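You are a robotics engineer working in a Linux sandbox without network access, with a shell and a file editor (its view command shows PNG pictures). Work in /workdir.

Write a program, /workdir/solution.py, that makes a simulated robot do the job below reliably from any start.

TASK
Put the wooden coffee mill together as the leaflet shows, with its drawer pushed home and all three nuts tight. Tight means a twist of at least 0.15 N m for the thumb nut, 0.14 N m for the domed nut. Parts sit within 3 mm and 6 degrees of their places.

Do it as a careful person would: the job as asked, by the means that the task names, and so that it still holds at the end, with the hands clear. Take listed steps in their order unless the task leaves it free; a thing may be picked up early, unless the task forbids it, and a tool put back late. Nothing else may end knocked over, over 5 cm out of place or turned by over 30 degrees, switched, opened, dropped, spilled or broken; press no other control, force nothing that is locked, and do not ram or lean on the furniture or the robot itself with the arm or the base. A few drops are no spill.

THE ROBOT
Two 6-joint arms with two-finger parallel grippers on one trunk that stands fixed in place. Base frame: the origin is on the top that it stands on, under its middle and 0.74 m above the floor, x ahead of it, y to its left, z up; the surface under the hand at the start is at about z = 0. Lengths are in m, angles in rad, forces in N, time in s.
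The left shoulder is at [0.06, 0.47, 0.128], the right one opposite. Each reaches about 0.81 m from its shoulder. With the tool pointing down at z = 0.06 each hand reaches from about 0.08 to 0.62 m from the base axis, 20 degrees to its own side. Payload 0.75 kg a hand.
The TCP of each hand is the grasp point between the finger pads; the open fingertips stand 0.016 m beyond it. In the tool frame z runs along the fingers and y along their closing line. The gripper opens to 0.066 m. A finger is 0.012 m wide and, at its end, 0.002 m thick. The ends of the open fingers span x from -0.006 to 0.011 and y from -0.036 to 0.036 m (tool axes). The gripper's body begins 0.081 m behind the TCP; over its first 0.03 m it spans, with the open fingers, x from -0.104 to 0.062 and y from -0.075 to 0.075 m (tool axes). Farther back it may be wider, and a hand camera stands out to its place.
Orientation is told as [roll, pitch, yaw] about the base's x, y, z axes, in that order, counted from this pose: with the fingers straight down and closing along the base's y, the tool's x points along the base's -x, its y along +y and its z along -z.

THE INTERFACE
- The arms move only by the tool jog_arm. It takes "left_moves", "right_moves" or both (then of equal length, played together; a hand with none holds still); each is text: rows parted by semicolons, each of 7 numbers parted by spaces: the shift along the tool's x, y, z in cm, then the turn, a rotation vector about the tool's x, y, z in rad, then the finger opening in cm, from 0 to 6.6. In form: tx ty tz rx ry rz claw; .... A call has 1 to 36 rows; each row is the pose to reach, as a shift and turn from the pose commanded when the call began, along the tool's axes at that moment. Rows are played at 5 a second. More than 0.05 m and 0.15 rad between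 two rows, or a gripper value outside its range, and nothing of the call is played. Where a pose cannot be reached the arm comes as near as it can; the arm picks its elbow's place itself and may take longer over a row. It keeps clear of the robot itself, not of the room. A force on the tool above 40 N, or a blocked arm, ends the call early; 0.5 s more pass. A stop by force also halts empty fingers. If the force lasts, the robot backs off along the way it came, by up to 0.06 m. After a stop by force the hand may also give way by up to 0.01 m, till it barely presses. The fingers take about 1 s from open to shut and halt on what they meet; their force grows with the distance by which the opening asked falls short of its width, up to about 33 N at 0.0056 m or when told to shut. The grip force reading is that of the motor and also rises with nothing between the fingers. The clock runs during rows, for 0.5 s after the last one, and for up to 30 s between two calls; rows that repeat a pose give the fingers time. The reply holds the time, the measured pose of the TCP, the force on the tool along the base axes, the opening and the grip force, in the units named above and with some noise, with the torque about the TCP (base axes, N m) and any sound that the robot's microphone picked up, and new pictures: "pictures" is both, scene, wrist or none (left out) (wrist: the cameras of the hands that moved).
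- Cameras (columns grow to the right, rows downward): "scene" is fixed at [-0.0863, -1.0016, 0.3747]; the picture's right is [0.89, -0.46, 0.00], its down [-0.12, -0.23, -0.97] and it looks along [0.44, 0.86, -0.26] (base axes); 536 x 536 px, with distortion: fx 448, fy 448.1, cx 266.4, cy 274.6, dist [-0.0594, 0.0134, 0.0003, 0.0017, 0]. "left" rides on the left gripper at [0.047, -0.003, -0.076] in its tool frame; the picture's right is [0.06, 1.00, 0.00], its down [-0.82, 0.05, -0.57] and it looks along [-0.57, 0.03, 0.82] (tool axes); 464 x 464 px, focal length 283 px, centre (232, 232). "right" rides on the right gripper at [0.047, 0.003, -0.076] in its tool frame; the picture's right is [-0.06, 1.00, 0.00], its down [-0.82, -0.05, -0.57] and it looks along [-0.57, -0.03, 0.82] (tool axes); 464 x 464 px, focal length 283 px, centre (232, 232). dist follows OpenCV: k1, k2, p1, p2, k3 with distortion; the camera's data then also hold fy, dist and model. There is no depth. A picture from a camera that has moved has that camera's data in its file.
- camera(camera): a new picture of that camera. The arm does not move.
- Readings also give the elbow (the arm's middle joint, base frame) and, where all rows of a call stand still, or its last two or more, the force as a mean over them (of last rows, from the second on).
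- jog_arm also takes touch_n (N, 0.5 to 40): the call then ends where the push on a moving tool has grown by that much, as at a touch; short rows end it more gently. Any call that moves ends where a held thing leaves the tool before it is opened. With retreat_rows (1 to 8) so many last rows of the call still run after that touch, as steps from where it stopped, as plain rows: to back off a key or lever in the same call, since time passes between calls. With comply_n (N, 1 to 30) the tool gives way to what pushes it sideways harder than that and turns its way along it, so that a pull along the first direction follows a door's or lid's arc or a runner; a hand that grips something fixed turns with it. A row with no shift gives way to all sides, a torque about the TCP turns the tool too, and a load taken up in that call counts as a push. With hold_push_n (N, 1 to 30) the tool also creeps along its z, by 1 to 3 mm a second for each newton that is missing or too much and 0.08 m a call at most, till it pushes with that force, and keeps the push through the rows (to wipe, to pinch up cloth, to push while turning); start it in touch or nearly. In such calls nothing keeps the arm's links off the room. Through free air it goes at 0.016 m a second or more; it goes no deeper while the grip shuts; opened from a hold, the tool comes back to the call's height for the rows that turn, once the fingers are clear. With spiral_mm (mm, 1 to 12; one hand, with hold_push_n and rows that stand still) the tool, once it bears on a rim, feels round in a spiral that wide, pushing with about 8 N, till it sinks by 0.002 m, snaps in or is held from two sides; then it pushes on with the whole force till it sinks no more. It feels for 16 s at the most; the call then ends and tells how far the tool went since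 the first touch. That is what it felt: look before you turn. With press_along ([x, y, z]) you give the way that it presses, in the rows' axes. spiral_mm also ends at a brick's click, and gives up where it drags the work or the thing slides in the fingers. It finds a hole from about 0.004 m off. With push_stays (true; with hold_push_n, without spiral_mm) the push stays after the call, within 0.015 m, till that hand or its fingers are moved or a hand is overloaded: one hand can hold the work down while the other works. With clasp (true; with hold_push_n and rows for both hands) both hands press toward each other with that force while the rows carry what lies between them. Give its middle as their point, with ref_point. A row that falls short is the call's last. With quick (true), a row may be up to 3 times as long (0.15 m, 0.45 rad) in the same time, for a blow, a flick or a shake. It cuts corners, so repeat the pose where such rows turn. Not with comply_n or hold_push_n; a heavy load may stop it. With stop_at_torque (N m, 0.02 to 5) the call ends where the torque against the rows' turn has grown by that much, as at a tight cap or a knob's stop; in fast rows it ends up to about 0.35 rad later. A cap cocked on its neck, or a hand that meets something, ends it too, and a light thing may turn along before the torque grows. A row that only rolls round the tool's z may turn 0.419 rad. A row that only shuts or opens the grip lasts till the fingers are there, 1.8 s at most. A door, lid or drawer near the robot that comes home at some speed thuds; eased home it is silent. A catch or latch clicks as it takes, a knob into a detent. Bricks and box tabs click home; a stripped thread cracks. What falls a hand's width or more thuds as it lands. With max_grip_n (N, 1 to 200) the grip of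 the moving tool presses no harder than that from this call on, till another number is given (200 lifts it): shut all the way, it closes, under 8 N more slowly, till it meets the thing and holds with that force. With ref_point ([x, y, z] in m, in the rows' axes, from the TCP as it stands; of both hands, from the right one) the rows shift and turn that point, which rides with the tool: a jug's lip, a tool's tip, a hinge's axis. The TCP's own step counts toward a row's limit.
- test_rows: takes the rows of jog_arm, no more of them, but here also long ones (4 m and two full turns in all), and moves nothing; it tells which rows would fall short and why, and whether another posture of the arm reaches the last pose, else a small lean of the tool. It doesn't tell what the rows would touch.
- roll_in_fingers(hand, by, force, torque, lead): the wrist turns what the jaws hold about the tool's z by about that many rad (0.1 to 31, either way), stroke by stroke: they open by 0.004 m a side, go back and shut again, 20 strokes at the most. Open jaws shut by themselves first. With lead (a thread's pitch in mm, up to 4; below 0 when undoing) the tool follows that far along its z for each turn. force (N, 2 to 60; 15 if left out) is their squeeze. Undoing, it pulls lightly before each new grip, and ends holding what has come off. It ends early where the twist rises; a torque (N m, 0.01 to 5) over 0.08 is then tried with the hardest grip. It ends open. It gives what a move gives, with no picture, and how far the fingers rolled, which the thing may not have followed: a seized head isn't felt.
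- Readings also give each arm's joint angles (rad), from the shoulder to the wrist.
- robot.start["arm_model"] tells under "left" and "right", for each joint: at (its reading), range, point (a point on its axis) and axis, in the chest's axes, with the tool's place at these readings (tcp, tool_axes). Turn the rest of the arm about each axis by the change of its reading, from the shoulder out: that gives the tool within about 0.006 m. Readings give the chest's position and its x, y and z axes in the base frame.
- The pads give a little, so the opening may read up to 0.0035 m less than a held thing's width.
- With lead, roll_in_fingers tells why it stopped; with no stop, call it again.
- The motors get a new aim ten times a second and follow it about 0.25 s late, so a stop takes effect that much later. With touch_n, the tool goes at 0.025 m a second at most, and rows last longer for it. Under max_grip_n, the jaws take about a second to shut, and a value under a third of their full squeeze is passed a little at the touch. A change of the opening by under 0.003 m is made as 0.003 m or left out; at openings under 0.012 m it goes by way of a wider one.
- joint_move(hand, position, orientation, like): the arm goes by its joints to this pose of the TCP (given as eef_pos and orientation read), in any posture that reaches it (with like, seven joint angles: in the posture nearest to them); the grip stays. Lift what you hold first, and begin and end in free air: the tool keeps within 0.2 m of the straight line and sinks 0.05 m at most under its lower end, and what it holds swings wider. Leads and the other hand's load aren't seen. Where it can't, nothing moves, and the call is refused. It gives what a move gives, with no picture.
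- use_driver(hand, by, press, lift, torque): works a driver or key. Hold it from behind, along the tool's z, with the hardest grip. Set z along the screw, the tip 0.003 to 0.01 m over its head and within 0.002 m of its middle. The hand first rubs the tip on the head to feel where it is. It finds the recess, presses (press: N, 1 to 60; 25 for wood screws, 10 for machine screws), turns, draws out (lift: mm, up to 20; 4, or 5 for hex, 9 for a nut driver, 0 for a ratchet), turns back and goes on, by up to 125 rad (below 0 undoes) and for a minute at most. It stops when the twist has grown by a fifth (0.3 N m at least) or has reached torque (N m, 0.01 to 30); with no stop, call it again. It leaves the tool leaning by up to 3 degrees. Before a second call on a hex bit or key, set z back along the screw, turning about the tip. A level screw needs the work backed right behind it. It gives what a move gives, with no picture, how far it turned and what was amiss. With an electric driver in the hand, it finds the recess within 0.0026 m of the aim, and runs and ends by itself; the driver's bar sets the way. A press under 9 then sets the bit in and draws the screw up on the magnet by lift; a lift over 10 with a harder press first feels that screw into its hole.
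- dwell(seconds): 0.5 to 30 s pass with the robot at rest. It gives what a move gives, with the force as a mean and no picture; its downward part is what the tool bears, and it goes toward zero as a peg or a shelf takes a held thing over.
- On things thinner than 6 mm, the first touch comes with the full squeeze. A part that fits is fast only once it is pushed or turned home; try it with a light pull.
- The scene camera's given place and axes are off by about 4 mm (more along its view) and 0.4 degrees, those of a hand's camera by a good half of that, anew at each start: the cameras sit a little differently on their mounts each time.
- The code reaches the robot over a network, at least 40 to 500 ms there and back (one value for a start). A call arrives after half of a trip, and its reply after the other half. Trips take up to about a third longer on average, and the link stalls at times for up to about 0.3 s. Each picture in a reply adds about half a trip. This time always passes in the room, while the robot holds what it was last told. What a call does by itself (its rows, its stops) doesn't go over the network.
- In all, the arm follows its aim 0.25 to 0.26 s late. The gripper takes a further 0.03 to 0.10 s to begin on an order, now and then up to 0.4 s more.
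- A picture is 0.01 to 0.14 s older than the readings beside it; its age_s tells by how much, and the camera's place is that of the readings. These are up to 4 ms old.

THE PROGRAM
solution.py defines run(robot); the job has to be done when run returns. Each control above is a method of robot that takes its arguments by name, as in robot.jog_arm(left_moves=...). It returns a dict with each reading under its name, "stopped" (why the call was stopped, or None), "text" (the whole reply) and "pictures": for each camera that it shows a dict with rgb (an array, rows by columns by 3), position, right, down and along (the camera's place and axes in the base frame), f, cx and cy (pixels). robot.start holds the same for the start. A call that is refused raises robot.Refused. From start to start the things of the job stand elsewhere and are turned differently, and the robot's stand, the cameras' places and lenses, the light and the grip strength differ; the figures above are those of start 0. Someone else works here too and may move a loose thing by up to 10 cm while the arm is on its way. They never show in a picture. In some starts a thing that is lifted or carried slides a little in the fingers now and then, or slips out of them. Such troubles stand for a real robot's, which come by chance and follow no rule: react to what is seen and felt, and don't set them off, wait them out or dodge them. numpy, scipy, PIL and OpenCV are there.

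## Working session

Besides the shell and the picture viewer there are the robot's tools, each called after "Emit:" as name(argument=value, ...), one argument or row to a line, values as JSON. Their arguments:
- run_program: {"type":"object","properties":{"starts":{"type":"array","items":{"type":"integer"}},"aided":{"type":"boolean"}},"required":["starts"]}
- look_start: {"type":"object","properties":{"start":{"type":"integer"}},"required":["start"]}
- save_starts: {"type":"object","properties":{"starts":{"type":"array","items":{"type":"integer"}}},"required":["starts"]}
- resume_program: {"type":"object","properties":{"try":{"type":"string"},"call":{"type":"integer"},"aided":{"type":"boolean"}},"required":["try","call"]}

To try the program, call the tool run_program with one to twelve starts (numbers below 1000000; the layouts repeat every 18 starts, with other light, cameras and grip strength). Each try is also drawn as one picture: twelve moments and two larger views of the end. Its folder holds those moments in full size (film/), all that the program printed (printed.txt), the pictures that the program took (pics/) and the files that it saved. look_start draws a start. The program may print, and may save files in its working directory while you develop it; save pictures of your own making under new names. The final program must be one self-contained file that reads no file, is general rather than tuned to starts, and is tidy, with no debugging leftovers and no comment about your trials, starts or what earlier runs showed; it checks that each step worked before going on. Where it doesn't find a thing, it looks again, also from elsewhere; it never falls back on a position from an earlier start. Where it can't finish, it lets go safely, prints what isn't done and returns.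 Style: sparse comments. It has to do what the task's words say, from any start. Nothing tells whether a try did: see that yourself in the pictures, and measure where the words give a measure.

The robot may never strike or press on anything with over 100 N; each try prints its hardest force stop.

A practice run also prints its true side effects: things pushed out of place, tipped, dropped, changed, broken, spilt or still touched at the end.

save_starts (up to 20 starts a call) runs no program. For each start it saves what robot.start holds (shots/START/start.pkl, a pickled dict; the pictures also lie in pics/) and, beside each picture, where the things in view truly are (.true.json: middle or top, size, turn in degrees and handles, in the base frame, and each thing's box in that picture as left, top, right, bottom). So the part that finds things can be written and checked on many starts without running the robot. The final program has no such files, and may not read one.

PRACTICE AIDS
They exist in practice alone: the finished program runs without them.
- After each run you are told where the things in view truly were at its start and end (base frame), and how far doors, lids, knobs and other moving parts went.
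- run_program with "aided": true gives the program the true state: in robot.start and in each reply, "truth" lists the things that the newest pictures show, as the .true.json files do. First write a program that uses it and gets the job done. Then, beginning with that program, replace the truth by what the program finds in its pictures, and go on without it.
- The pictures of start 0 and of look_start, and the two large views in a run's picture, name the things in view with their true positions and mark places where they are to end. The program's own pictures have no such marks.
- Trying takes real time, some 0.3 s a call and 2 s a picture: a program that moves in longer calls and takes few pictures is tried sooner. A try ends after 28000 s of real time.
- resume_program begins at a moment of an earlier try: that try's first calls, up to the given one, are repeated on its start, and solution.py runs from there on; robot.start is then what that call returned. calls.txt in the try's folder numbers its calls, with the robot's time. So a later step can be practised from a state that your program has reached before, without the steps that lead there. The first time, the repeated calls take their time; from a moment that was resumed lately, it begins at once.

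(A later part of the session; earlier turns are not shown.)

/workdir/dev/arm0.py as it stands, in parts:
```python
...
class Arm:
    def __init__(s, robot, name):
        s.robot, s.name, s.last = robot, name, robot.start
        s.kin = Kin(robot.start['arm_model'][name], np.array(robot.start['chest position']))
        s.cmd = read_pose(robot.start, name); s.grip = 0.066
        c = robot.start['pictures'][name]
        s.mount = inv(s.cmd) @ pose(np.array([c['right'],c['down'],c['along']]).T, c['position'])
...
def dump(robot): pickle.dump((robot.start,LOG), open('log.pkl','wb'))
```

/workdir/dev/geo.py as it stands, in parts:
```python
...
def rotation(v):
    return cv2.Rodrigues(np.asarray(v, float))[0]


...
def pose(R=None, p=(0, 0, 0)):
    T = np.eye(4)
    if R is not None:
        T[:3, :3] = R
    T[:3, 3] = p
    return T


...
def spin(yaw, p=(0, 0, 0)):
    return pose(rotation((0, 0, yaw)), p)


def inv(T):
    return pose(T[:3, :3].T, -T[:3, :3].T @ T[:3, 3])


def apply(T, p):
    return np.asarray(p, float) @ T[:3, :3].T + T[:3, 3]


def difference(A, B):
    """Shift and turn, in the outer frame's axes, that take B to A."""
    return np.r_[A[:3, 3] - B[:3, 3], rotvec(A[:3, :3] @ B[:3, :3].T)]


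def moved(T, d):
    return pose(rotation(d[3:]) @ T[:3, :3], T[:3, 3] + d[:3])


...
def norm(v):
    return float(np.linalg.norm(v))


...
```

View /workdir/v/a.png

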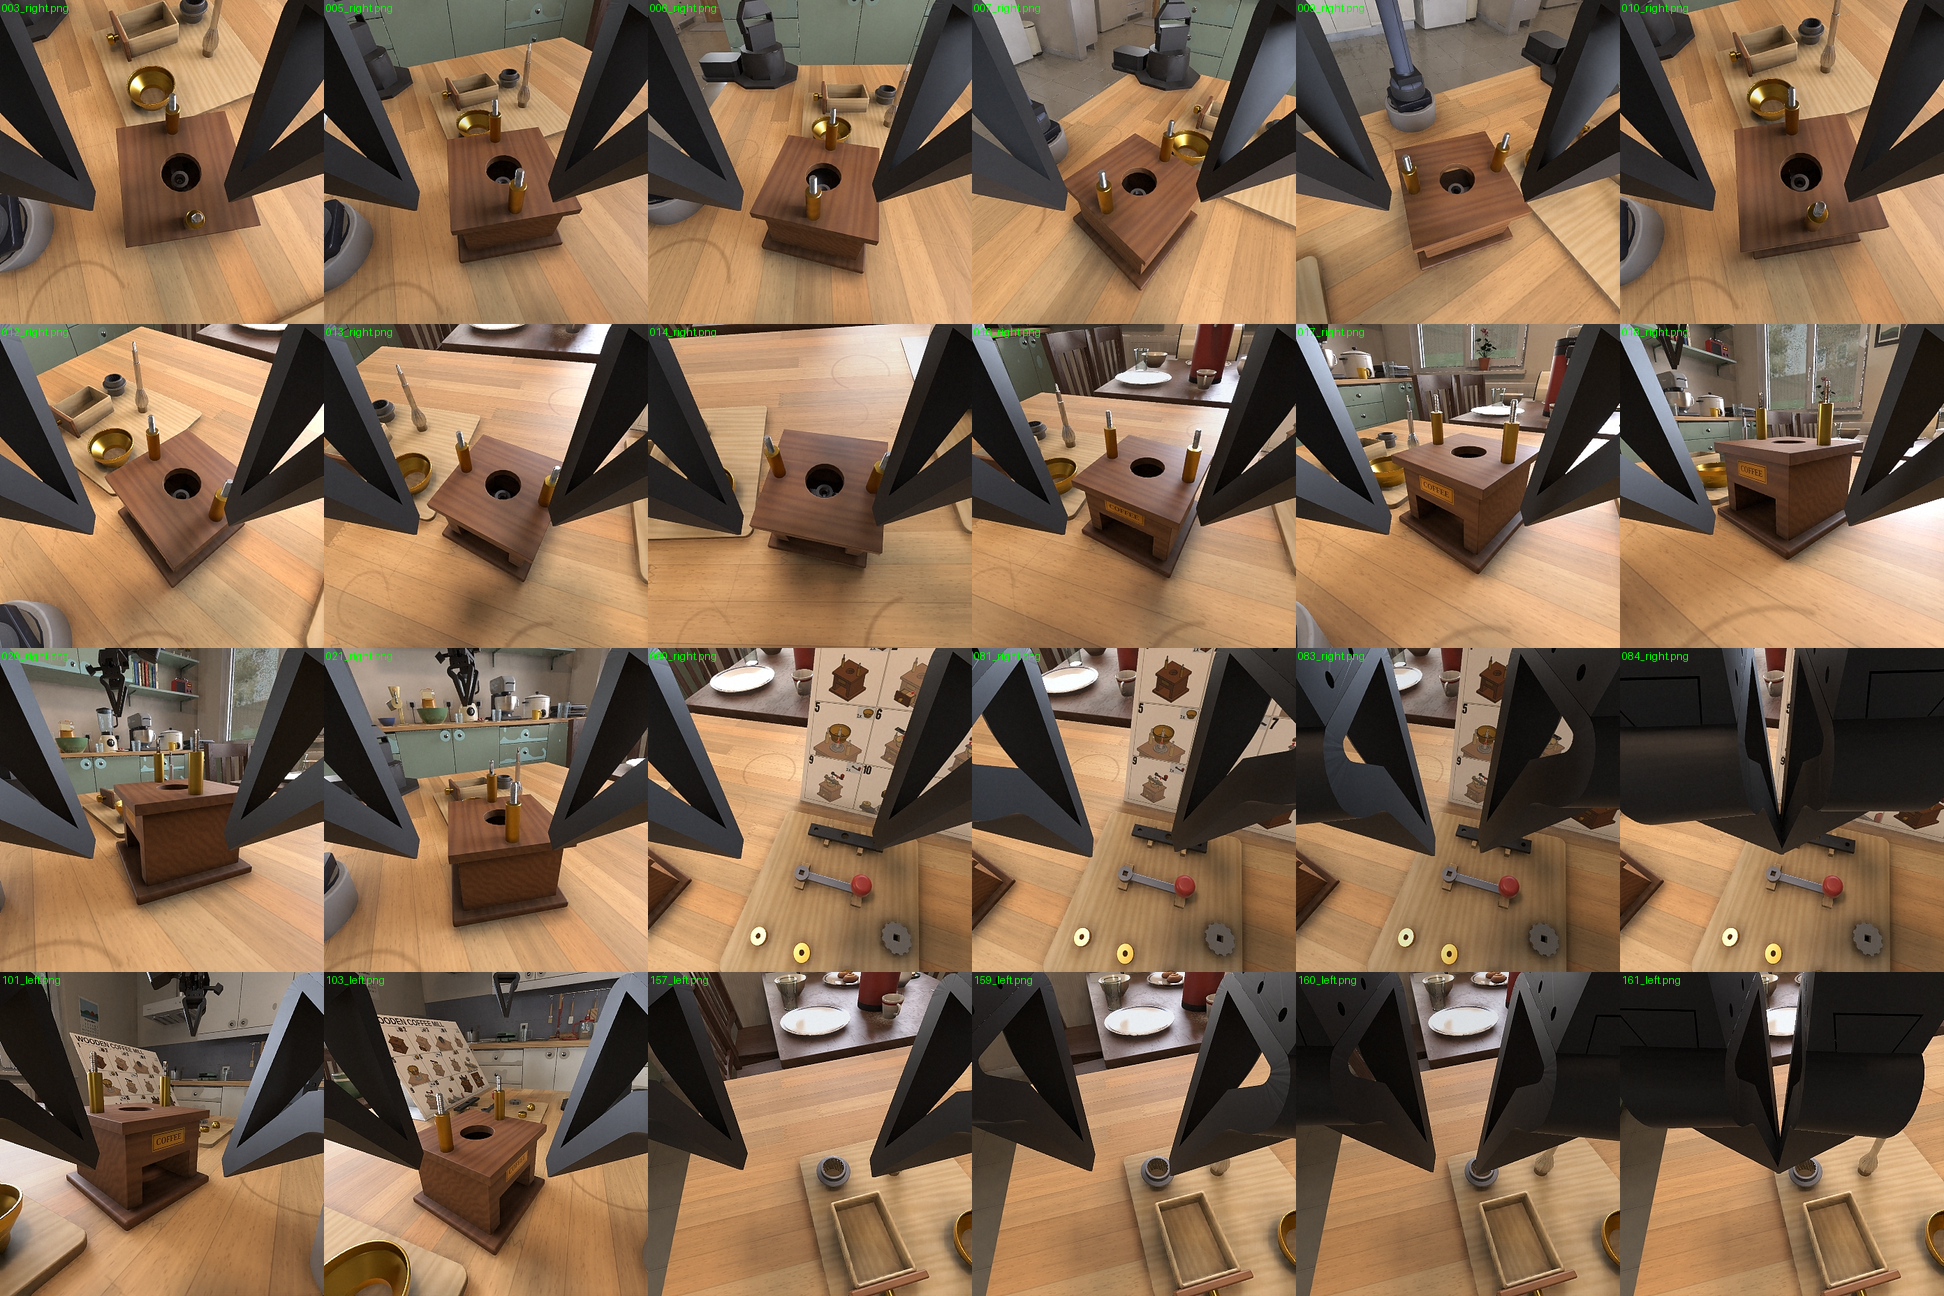

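```bash
cd /workdir; cat > dev/vis.py <<'EOF'
class Shape:
    """A triangle mesh with the edges that can show in a picture."""

    def __init__(self, points, faces, wires=()):
        self.points, self.faces, self.wires = np.array(points, float), np.array(faces, int).reshape(-1, 3), list(wires)
        a, b, c = self.points[self.faces].transpose(1, 0, 2)
        normals = np.cross(b - a, c - a)
        self.normals = normals / np.maximum(np.linalg.norm(normals, axis=1, keepdims=True), 1e-15)
        sides = {}
        for k, face in enumerate(self.faces.tolist()):
            for i in range(3):
                sides.setdefault(tuple(sorted((face[i], face[i - 1]))), []).append(k)
        pairs = [(e, f) for e, f in sides.items() if len(f) == 2]
        self.ends = np.array([e for e, _ in pairs] + self.wires, int).reshape(-1, 2)
        self.beside = np.array([f for _, f in pairs], int).reshape(-1, 2)
        self.crease = np.einsum('ij,ij->i', *self.normals[self.beside].transpose(1, 0, 2)) < 0.85

    def __add__(self, other):
        n = len(self.points)
        return Shape(np.vstack([self.points, other.points]), np.vstack([self.faces, other.faces + n]),
                     self.wires + [(i + n, j + n) for i, j in other.wires])

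    def at(self, T):
        return Shape(apply(T, self.points), self.faces, self.wires)

    def outline(self, eye):
        front = np.einsum('ij,ij->i', self.normals, eye - self.points[self.faces[:, 0]]) > 0
        a, b = front[self.beside].T
        return self.ends[np.r_[(a != b) | (self.crease & a), np.ones(len(self.wires), bool)]], front


def loft(rings, closed=False):
    """Skin over rings of points that run counter-clockwise, from the lowest ring up."""
    m, n = len(rings), len(rings[0])
    faces = []
    for k in range(m if closed else m - 1):
        lo, hi = k * n, (k + 1) % m * n
        for i in range(n):
            j = (i + 1) % n
            faces += [(lo + i, lo + j, hi + j), (lo + i, hi + j, hi + i)]
    points = np.vstack(rings)
    if not closed:
        points = np.vstack([points, rings[0].mean(0), rings[-1].mean(0)])
        for i in range(n):
            j = (i + 1) % n
            faces += [(m * n, j, i), (m * n + 1, (m - 1) * n + i, (m - 1) * n + j)]
    return Shape(points, faces)


def circle(r, z, x=0.0, y=0.0, n=36):
    a = np.arange(n) * 2 * np.pi / n
    return np.c_[x + r * np.cos(a), y + r * np.sin(a), np.full(n, z)] / 1000


def oblong(x0, x1, y0, y1, z):
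    return np.array([(x0, y0, z), (x1, y0, z), (x1, y1, z), (x0, y1, z)]) / 1000


def lathe(profile, x=0.0, y=0.0, closed=False, n=36):
    return loft([circle(r, z, x, y, n) for r, z in profile], closed)


def block(x0, x1, y0, y1, z0, z1):
    return loft([oblong(x0, x1, y0, y1, z) for z in (z0, z1)])


def wire(points, closed=True):
    n = len(points)
    return Shape(points, [], [(i, (i + 1) % n) for i in range(n if closed else n - 1)])


def hidden(points, scene):
    """Which points (camera frame) lie behind a face of the (shape, pose in the camera frame) pairs."""
    out = np.zeros(len(points), bool)
    rays = points.astype(np.float32)
    reach = 1 - 0.0007 / np.linalg.norm(points, axis=1)
    for shape, T in scene:
        a, b, c = apply(T, shape.points)[shape.faces].transpose(1, 0, 2)
        volume = np.einsum('ij,ij->i', a, np.cross(b, c))
        front = volume < 0
        a, b, c, volume = a[front], b[front], c[front], volume[front]
        u, v, w = (rays @ np.cross(p, q).T.astype(np.float32) for p, q in ((a, b), (b, c), (c, a)))
        i, j = np.nonzero((u <= 0) & (v <= 0) & (w <= 0))
        near = volume[j] > (u[i, j] + v[i, j] + w[i, j]) * reach[i]
        out[i[near]] = True
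    return out


class View:
    """A hand camera's picture, with the camera's pose and the area that the fingers cover."""

    def __init__(self, picture, T):
        self.rgb = np.asarray(picture['rgb'])
        self.image = cv2.GaussianBlur(np.sqrt(self.rgb.astype(np.float32) + 12) * 16, (0, 0), 0.6)
        self.f, self.centre = picture['f'], np.array([picture['cx'], picture['cy']]) - 0.5
        self.T = T
        self.covered = np.zeros(self.rgb.shape[:2], np.uint8)

    def pixels(self, points):
        return self.f * points[..., :2] / np.maximum(points[..., 2:], 1e-3) + self.centre

    def project(self, points):
        return self.pixels(apply(inv(self.T), points))

    def on_plane(self, uv, z):
        uv = np.asarray(uv, float)
        rays = np.concatenate([(uv - self.centre) / self.f, np.ones(uv.shape[:-1] + (1,))], -1) @ self.T[:3, :3].T
        return self.T[:3, 3] + rays * ((z - self.T[2, 3]) / np.minimum(rays[..., 2:], -1e-3))

    def free(self, uv):
        h, w = self.covered.shape
        u, v = np.round(uv).astype(int).T
        inside = (u > 2) & (v > 2) & (u < w - 3) & (v < h - 3)
        return inside & (self.covered[np.clip(v, 0, h - 1), np.clip(u, 0, w - 1)] == 0)

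    def samples(self, shape, T, others=(), spacing=3.0):
        """Visible edge points of a shape: their two mesh points and the share between them."""
        M = inv(self.T) @ T
        ends, _ = shape.outline(inv(M)[:3, 3])
        P = apply(M, shape.points)[ends]
        ahead = P[..., 2].min(1) > 0.02
        ends, P = ends[ahead], P[ahead]
        length = np.minimum(np.linalg.norm(np.diff(self.pixels(P), axis=1)[:, 0], axis=1), 1500)
        total = np.r_[0, np.cumsum(length)]
        s = np.arange(spacing / 2, total[-1], spacing)
        k = np.searchsorted(total, s, 'right') - 1
        t = (s - total[k]) / length[k]
        points = P[k, 0] + (P[k, 1] - P[k, 0]) * t[:, None]
        keep = np.nonzero(self.free(self.pixels(points)))[0]
        scene = [(shape, M)] + [(o, inv(self.T) @ To) for o, To in others]
        keep = keep[~hidden(points[keep], scene)]
        return ends[k[keep]], t[keep]

    def trace(self, points, ends, t):
        """World points, pixels and edge normals of samples."""
        a, b = points[ends].transpose(1, 0, 2)
        P = a + (b - a) * t[:, None]
        d = self.project(b) - self.project(a)
        d /= np.maximum(np.linalg.norm(d, axis=1, keepdims=True), 1e-9)
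        return P, self.project(P), np.c_[-d[:, 1], d[:, 0]]

    def edges(self, uv, normals, reach):
        """Offsets and strengths of the colour edges along each normal."""
        s = np.arange(-reach - 1.5, reach + 1.6, 0.5)
        line = uv[:, None] + normals[:, None] * s[None, :, None]
        along = np.c_[normals[:, 1], -normals[:, 0]][:, None]
        colour = sum(cv2.remap(self.image, (line + k * along).astype(np.float32), None, cv2.INTER_CUBIC,
                               borderMode=cv2.BORDER_REPLICATE) for k in (-1.3, 0, 1.3)) / 3
        step = colour[:, 2:] - colour[:, :-2]
        grey = step.mean(2, keepdims=True)
        g = np.sqrt(grey[..., 0] ** 2 + 3 * ((step - grey) ** 2).sum(2))
        left, mid, right = g[:, :-2], g[:, 1:-1], g[:, 2:]
        peak = (mid >= left) & (mid > right) & self.free(line[:, 2:-2].reshape(-1, 2)).reshape(mid.shape)
        offset = s[2:-2] + 0.25 * (left - right) / np.minimum(left + right - 2 * mid, -1e-6)
        return offset, np.where(peak, mid ** 2 / (mid ** 2 + 36), 0)

    def jacobian(self, P, normals, pivot):
        """Pixel motion along the normals for a shift and a turn about pivot, in world axes."""
        C = apply(inv(self.T), P)
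        g = np.c_[normals, -(normals * C[:, :2]).sum(1) / C[:, 2]] * (self.f / C[:, 2:]) @ self.T[:3, :3].T
        return np.c_[g, np.cross(P - pivot, g)]


def pick_edges(offset, strength, predicted, sigma):
    r = offset - predicted[:, None]
    w = strength * np.exp(-0.5 * (r / sigma) ** 2)
    k = w.argmax(1)
    rows = np.arange(len(k))
    return offset[rows, k], w[rows, k]


class Fit:
    def __init__(self, T, score, count, covariance):
        self.T, self.score, self.count, self.covariance = T, score, count, covariance


def fit(views, shape, T, spread, others=(), reaches=(8, 4, 2.5), prior=None):
    """Lay a shape's edges on those of the pictures.

    spread: 6 x k matrix, the one-sigma shifts and turns (world axes, about T's origin) that the pose may take.
    """
    prior = T if prior is None else prior
    x = np.linalg.lstsq(spread, difference(T, prior), rcond=None)[0]
    H, score, count = np.eye(len(x)), 0.0, 0
    for reach in reaches:
        T = moved(prior, spread @ x)
        parts = []
        for view in views:
            P, uv, normals = view.trace(apply(T, shape.points), *view.samples(shape, T, others))
            if len(P):
                parts.append((*view.edges(uv, normals, reach), view.jacobian(P, normals, T[:3, 3]) @ spread))
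        if not parts:
            return Fit(T, 0.0, 0, spread @ spread.T)
        offset, strength, J = (np.vstack(p) for p in zip(*parts))
        dx = np.zeros(len(x))
        for sigma in np.geomspace(reach * 0.6, max(0.6, reach * 0.2), 7):
            target, w = pick_edges(offset, strength, J @ dx, sigma)
            w = w / (4 * sigma ** 2)
            H = (J.T * w) @ J + np.eye(len(x))
            dx = np.linalg.solve(H, (J.T * w) @ target - x)
        x = x + dx
        score, count = pick_edges(offset, strength, J @ dx, 0.8)[1].mean(), len(J)
    return Fit(moved(prior, spread @ x), score, count, spread @ np.linalg.inv(H) @ spread.T)


def freedom(T, shifts, turns):
    """Spread along the axes of T: shifts in mm, turns in degrees."""
    R = T[:3, :3]
    S = np.block([[R * np.array(shifts) / 1000, np.zeros((3, 3))], [np.zeros((3, 3)), R * np.radians(turns)]])
    return S[:, np.abs(S).max(0) > 0]


EOF
cat > dev/tools.py <<'EOF'
import pickle, glob, json, sys
from PIL import Image, ImageDraw
for _f in ('geo','kin','vis'): exec(open(f'/workdir/dev/{_f}.py').read())
np.set_printoptions(precision=4,suppress=True,linewidth=200)
def cam_pose(c): 
    return pose(Rot.from_matrix(np.array([c['right'],c['down'],c['along']]).T).as_matrix(), c['position'])
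def load(run):
    d=pickle.load(open(glob.glob(f'/workdir/runs/{run}*/log.pkl')[0],'rb'))
    return d
def truth(reply):
    T={}
    for t in reply['truth']: T[t['name'] if t['name'] not in T else t['name']+'2']=t
    return T
def tpose(t): return spin(np.radians(t['yaw']), (t['centre'][0],t['centre'][1],t['foot_top_z'][0]))
def draw(view, items, scale=2, crop=None, others=(), rot=True, pad=25, gain=1):
    im=cv2.resize(np.clip(view.rgb*float(gain),0,255).astype(np.uint8),None,fx=scale,fy=scale,interpolation=cv2.INTER_CUBIC)
    allp=[]
    for k,(shape,T) in enumerate(items):
        P,uv,n=view.trace(apply(T,shape.points),*view.samples(shape,T,list(others)+[it for j,it in enumerate(items) if j!=k],spacing=5/scale))
        allp.append(uv)
        for u in (uv+0.5)*scale-0.5:
            a,b=int(round(u[0])),int(round(u[1])); im[b:b+1,a:a+1]=[(0,255,0),(0,255,255),(255,0,255),(255,255,255)][k%4]
    if crop=='auto':
        uv=np.vstack(allp); lo=np.maximum(uv.min(0)-pad,0).astype(int); hi=(uv.max(0)+pad).astype(int); crop=(lo[0],lo[1],hi[0],hi[1])
    if crop is not None: im=im[crop[1]*scale:crop[3]*scale,crop[0]*scale:crop[2]*scale]
    return im[::-1,::-1] if rot else im
def sheet(ims,out='/workdir/v/a.png',cols=3,labels=None):
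    rows=[ims[i:i+cols] for i in range(0,len(ims),cols)]
    W=max(sum(i.shape[1] for i in r) for r in rows); H=sum(max(i.shape[0] for i in r) for r in rows)
    M=np.zeros((H,W,3),np.uint8); y=0; k=0
    for r in rows:
        x=0
        for i in r:
            M[y:y+i.shape[0],x:x+i.shape[1]]=i
            if labels: cv2.putText(M,str(labels[k]),(x+3,y+14),0,0.5,(0,255,0),1)
            x+=i.shape[1]; k+=1
        y+=max(i.shape[0] for i in r)
    Image.fromarray(M).save(out)
def finger_mask(view):
    g=cv2.GaussianBlur(view.rgb,(0,0),1).astype(int)
    m=np.zeros(g.shape[:2],np.uint8)
    cv2.fillPoly(m,[np.array([(0,215),(138,165),(152,215),(50,464),(0,464)]),np.array([(464,215),(325,165),(312,215),(410,464),(464,464)])],1)
    view.covered=m
def shift_search(view, shape, T, reach=40, others=()):
    P,uv,n=view.trace(apply(T,shape.points),*view.samples(shape,T,others,spacing=4))
    gx=cv2.Sobel(view.image,cv2.CV_32F,1,0,ksize=3)/8; gy=cv2.Sobel(view.image,cv2.CV_32F,0,1,ksize=3)/8
    maps=[]
    for k in range(8):
        a=k*np.pi/8; g=np.linalg.norm(gx*np.cos(a)+gy*np.sin(a),axis=2); h=np.linalg.norm(-gx*np.sin(a)+gy*np.cos(a),axis=2)
        g=np.maximum(g-h,0); g=g*g/(g*g+60); g[view.covered>0]=0.1
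        maps.append(np.pad(cv2.GaussianBlur(cv2.dilate(g,np.ones((3,3))),(0,0),1.5),reach))
    b=np.round(np.arctan2(n[:,1],n[:,0])/(np.pi/8)).astype(int)%8
    S=np.zeros((2*reach+1,2*reach+1))
    for (u,v),k in zip(np.round(uv).astype(int),b): S+=maps[k][v:v+2*reach+1,u:u+2*reach+1]
    dv,du=np.array(np.unravel_index(S.argmax(),S.shape))-reach
    return np.array([du,dv]),S.max()/len(uv)
def align_cam(view, shape, T, reach=40):
    # turn the camera so that the shape lies on the picture
    best=None; T0=view.T
    for roll in (0,-0.04,0.04):
        view.T=T0@pose(rotation((0,0,roll)))
        d,s=shift_search(view,shape,T,reach)
        if best is None or s>best[0]: best=(s,view.T@pose(rotation((d[1]/view.f,-d[0]/view.f,0))))
    view.T=best[1]
    return best[0]
EOF
cat > dev/t2.py <<'EOF'
exec(open('/workdir/dev/tools.py').read())
def box(p):
    s=block(-p['bx'],p['bx'],-p['by'],p['by'],0,p['bz'])+block(-p['tx'],p['tx'],-p['ty'],p['ty'],p['tz0'],p['tz'])
    s=s+block(-p['wx'],p['wx'],-p['wy'],p['wy'],p['bz'],p['tz0'])+wire(circle(p['hr'],p['tz']))
    s=s+wire(np.array([(-p['ox'],-p['wy'],p['bz']),(-p['ox'],-p['wy'],p['oz']),(p['ox'],-p['wy'],p['oz']),(p['ox'],-p['wy'],p['bz'])])/1000,False)
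    for x in (-p['px'],p['px']): s=s+lathe([(p['pr'],p['tz']),(p['pr'],p['pz']),(p['sr'],p['pz']),(p['sr'],p['sz'])],x,n=24)
    return s
p=dict(bx=66,by=66,bz=10,tx=62,ty=62,tz0=90,tz=100,wx=55,wy=55,hr=20,ox=38,oz=50,px=50,pr=7,pz=135,sr=3,sz=153)
if __name__=='__main__':
    st,L=load('004'); B=tpose(truth(st)['mill box']); S=box(p)
    ims=[]
    for n,tag,cmd,a in [l for l in L if l[1]=='box'][::3][:9]:
        c=a['pictures'][n]; v=View(c,cam_pose(c)); finger_mask(v)
        s=align_cam(v,S,B)
        F=fit([v],S,B,freedom(B,(10,10,10),(3,3,3)),reaches=(10,8,4,2.5)); print(s,F.score,F.count)
        ims.append(draw(v,[(S,F.T)],2,'auto'))
    sheet(ims)
EOF
time python3 dev/t2.py
```

```text
0.6858972488035426 0.7365257834074306 434
0.6088619236768862 0.6489256809223765 704
0.626656895955733 0.6996007883720536 654
0.5134929029403027 0.6437116936878977 690
0.5795915494486734 0.6159355948919578 715
0.5104834317369193 0.6538871444663482 577
0.488925481922955 0.5776674929550055 432
0.48752784152941164 0.5891859992783146 690
0.4940756013153139 0.5771004698267921 661
real	0m9.016s
user	0m9.073s
sys	0m2.107s
```

View /workdir/v/a.png

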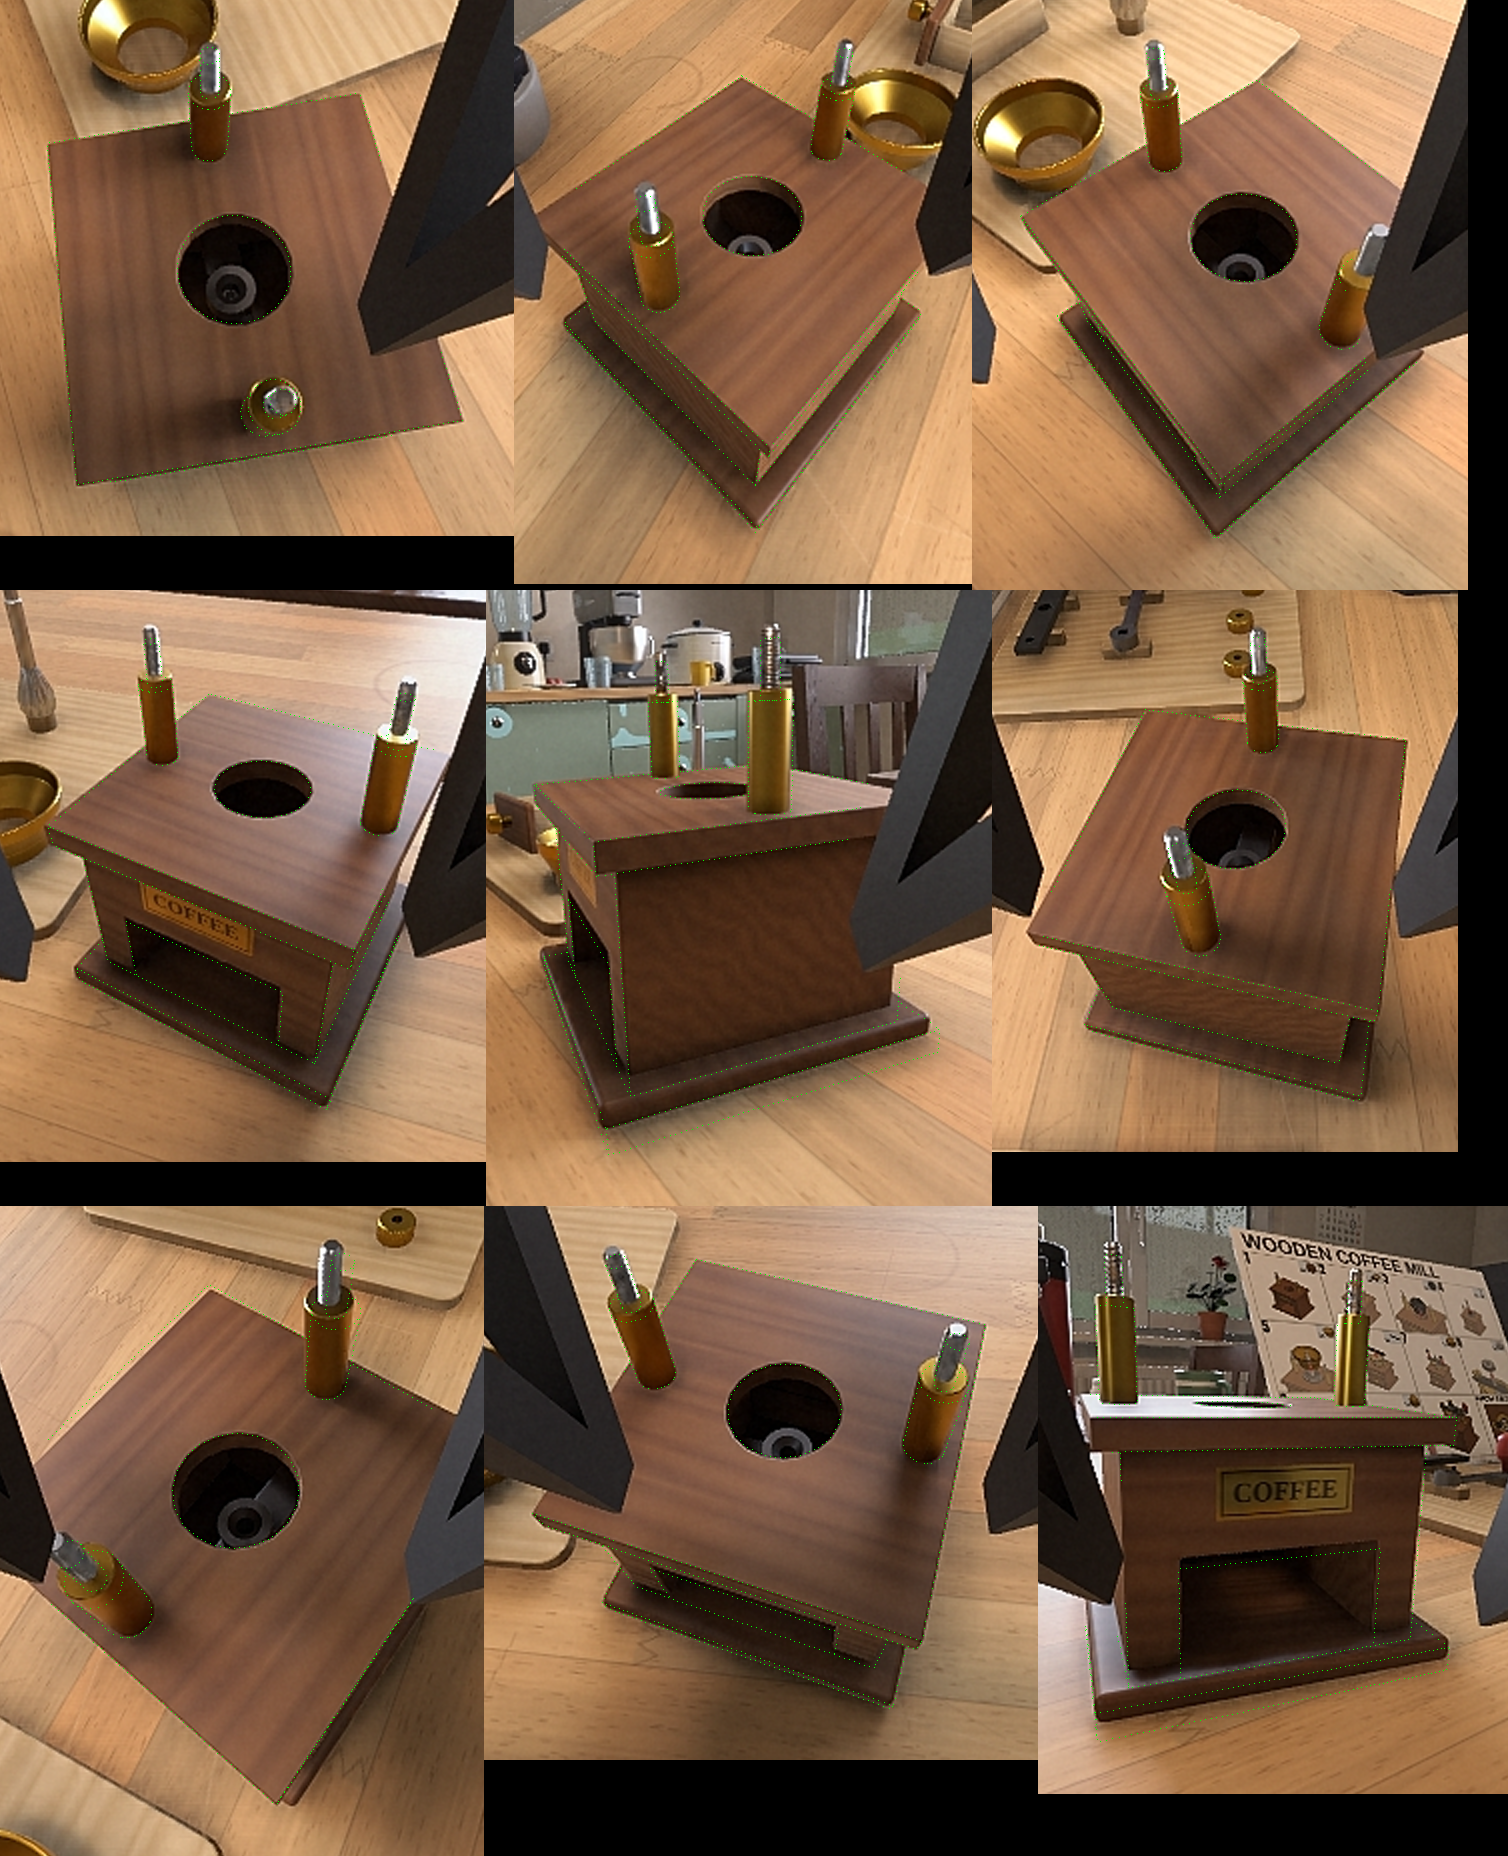

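```bash
cd /workdir; cat >> dev/tools.py <<'EOF'
def bundle(build, p, free, obs, reaches=(6,6,4,4,3,3,2.5,2.5), psig=3.0, verbose=True):
    """obs: list of dict(view, T, spread, others). Fits free parameters and each pose."""
    p=dict(p); p0=dict(p)
    for o in obs: o.setdefault('prior',o['T']); o.setdefault('x',np.zeros(o['spread'].shape[1]))
    for reach in reaches:
        S=build(p); dP=[]
        for k in free:
            q=dict(p); q[k]+=0.05; dP.append((build(q).points-S.points)/0.05)
        rows=[]
        for o in obs:
            v=o['view']; T=o['T']; ends,t=v.samples(S,T,o.get('others',()),spacing=2)
            P,uv,n=v.trace(apply(T,S.points),ends,t)
            if len(P)==0: rows.append(None); continue
            J=v.jacobian(P,n,T[:3,3])
            Jp=np.array([((d[ends[:,0]]*(1-t[:,None])+d[ends[:,1]]*t[:,None])@T[:3,:3].T*J[:,:3]).sum(1) for d in dP]).T.reshape(len(P),len(free))
            rows.append((*v.edges(uv,n,reach),J@o['spread'],Jp))
        dp=np.zeros(len(free)); dx=[np.zeros(len(o['x'])) for o in obs]
        for sigma in np.geomspace(reach*0.6,max(0.6,reach*0.2),6):
            A=np.eye(len(free))/psig**2; b=-np.array([p[k]-p0[k] for k in free])/psig**2; back=[]
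            for o,r,d in zip(obs,rows,dx):
                if r is None: back.append(None); continue
                tg,w=pick_edges(r[0],r[1],r[2]@d+r[3]@dp,sigma); w=w/(4*sigma**2)
                Hx=np.linalg.inv((r[2].T*w)@r[2]+np.eye(len(d))); Hxp=(r[2].T*w)@r[3]; bx=(r[2].T*w)@tg-o['x']
                A+=(r[3].T*w)@r[3]-Hxp.T@Hx@Hxp; b+=(r[3].T*w)@tg-Hxp.T@Hx@bx; back.append((Hx,Hxp,bx))
                o['score']=(w*4*sigma**2).mean()
            dp=np.linalg.solve(A,b)
            dx=[d if k is None else k[0]@(k[2]-k[1]@dp) for k,d in zip(back,dx)]
        for k,d in zip(free,dp): p[k]+=d
        for o,d in zip(obs,dx): o['x']=o['x']+d; o['T']=moved(o['prior'],o['spread']@o['x'])
    sd=np.sqrt(np.diag(np.linalg.inv(A)))
    if verbose: print(', '.join(f'{k}={p[k]:.2f}({s:.2f})' for k,s in zip(free,sd)), '| scores', np.round([o.get('score',0) for o in obs],2))
    return p
EOF
cat > dev/t3.py <<'EOF'
exec(open('/workdir/dev/tools.py').read())
def box(p):
    c=p['c']
    s=loft([oblong(-p['bx']+d,p['bx']-d,-p['by']+d,p['by']-d,z) for d,z in ((c,0),(0,c),(0,p['bz']-c),(c,p['bz']))])+block(-p['tx'],p['tx'],-p['ty'],p['ty'],p['tz0'],p['tz'])
    s=s+block(-p['wx'],p['wx'],-p['wy'],p['wy'],p['bz'],p['tz0'])+wire(circle(p['hr'],p['tz']))
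    s=s+wire(np.array([(-p['ox'],-p['wy'],p['bz']),(-p['ox'],-p['wy'],p['oz']),(p['ox'],-p['wy'],p['oz']),(p['ox'],-p['wy'],p['bz'])])/1000,False)
    s=s+wire(np.array([(-p['lx'],-p['wy']-.5,p['l0']),(-p['lx'],-p['wy']-.5,p['l1']),(p['lx'],-p['wy']-.5,p['l1']),(p['lx'],-p['wy']-.5,p['l0'])])/1000)
    for x in (-p['px'],p['px']): s=s+lathe([(p['pr'],p['tz']),(p['pr'],p['pz']),(p['sr'],p['pz']),(p['sr'],p['sz']-1),(p['sr']-1,p['sz'])],x,n=24)
    return s
p=dict(c=1.5,bx=66,by=66,bz=10,tx=62,ty=62,tz0=86,tz=96,wx=55,wy=55,hr=20,ox=38,oz=48,px=50,pr=7,pz=134,sr=3,sz=153,lx=25,l0=62,l1=80)
if __name__=='__main__':
    st,L=load('004'); B=tpose(truth(st)['mill box']); S=box(p)
    obs=[]
    for n,tag,cmd,a in [l for l in L if l[1]=='box']:
        c=a['pictures'][n]; v=View(c,cam_pose(c)); finger_mask(v)
        s=align_cam(v,S,B)
        obs.append(dict(view=v,T=B,spread=freedom(B,(10,10,10),(3,3,3)),a=a,n=n))
    free=[k for k in p if k not in('bx','c')]
    p=bundle(box,p,free,obs,reaches=(10,10,8,8,6,6,4,4,3,3,2.5))
    pickle.dump((p,obs),open('dev/boxfit.pkl','wb'))
    sheet([draw(o['view'],[(box(p),o['T'])],3,'auto') for o in [obs[i] for i in (10,24,1,7)]],cols=2)
EOF
time python3 dev/t3.py
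```

```text
by=67.57(0.05), bz=2.97(0.08), tx=62.76(0.05), ty=62.63(0.05), tz0=83.95(0.11), tz=93.66(0.11), wx=54.24(0.05), wy=54.76(0.05), hr=20.59(0.03), ox=36.93(0.07), oz=47.40(0.11), px=49.82(0.04), pr=6.79(0.02), pz=132.56(0.13), sr=2.87(0.02), sz=151.73(0.13), lx=23.69(0.10), l0=60.11(0.12), l1=75.77(0.13) | scores [0.8  0.66 0.65 0.63 0.67 0.73 0.72 0.69 0.65 0.7  0.65 0.68 0.7  0.66 0.67 0.7  0.66 0.61 0.53 0.65 0.68 0.7  0.69 0.7  0.71 0.56 0.62]
real	0m28.841s
user	0m36.499s
sys	0m5.224s
```

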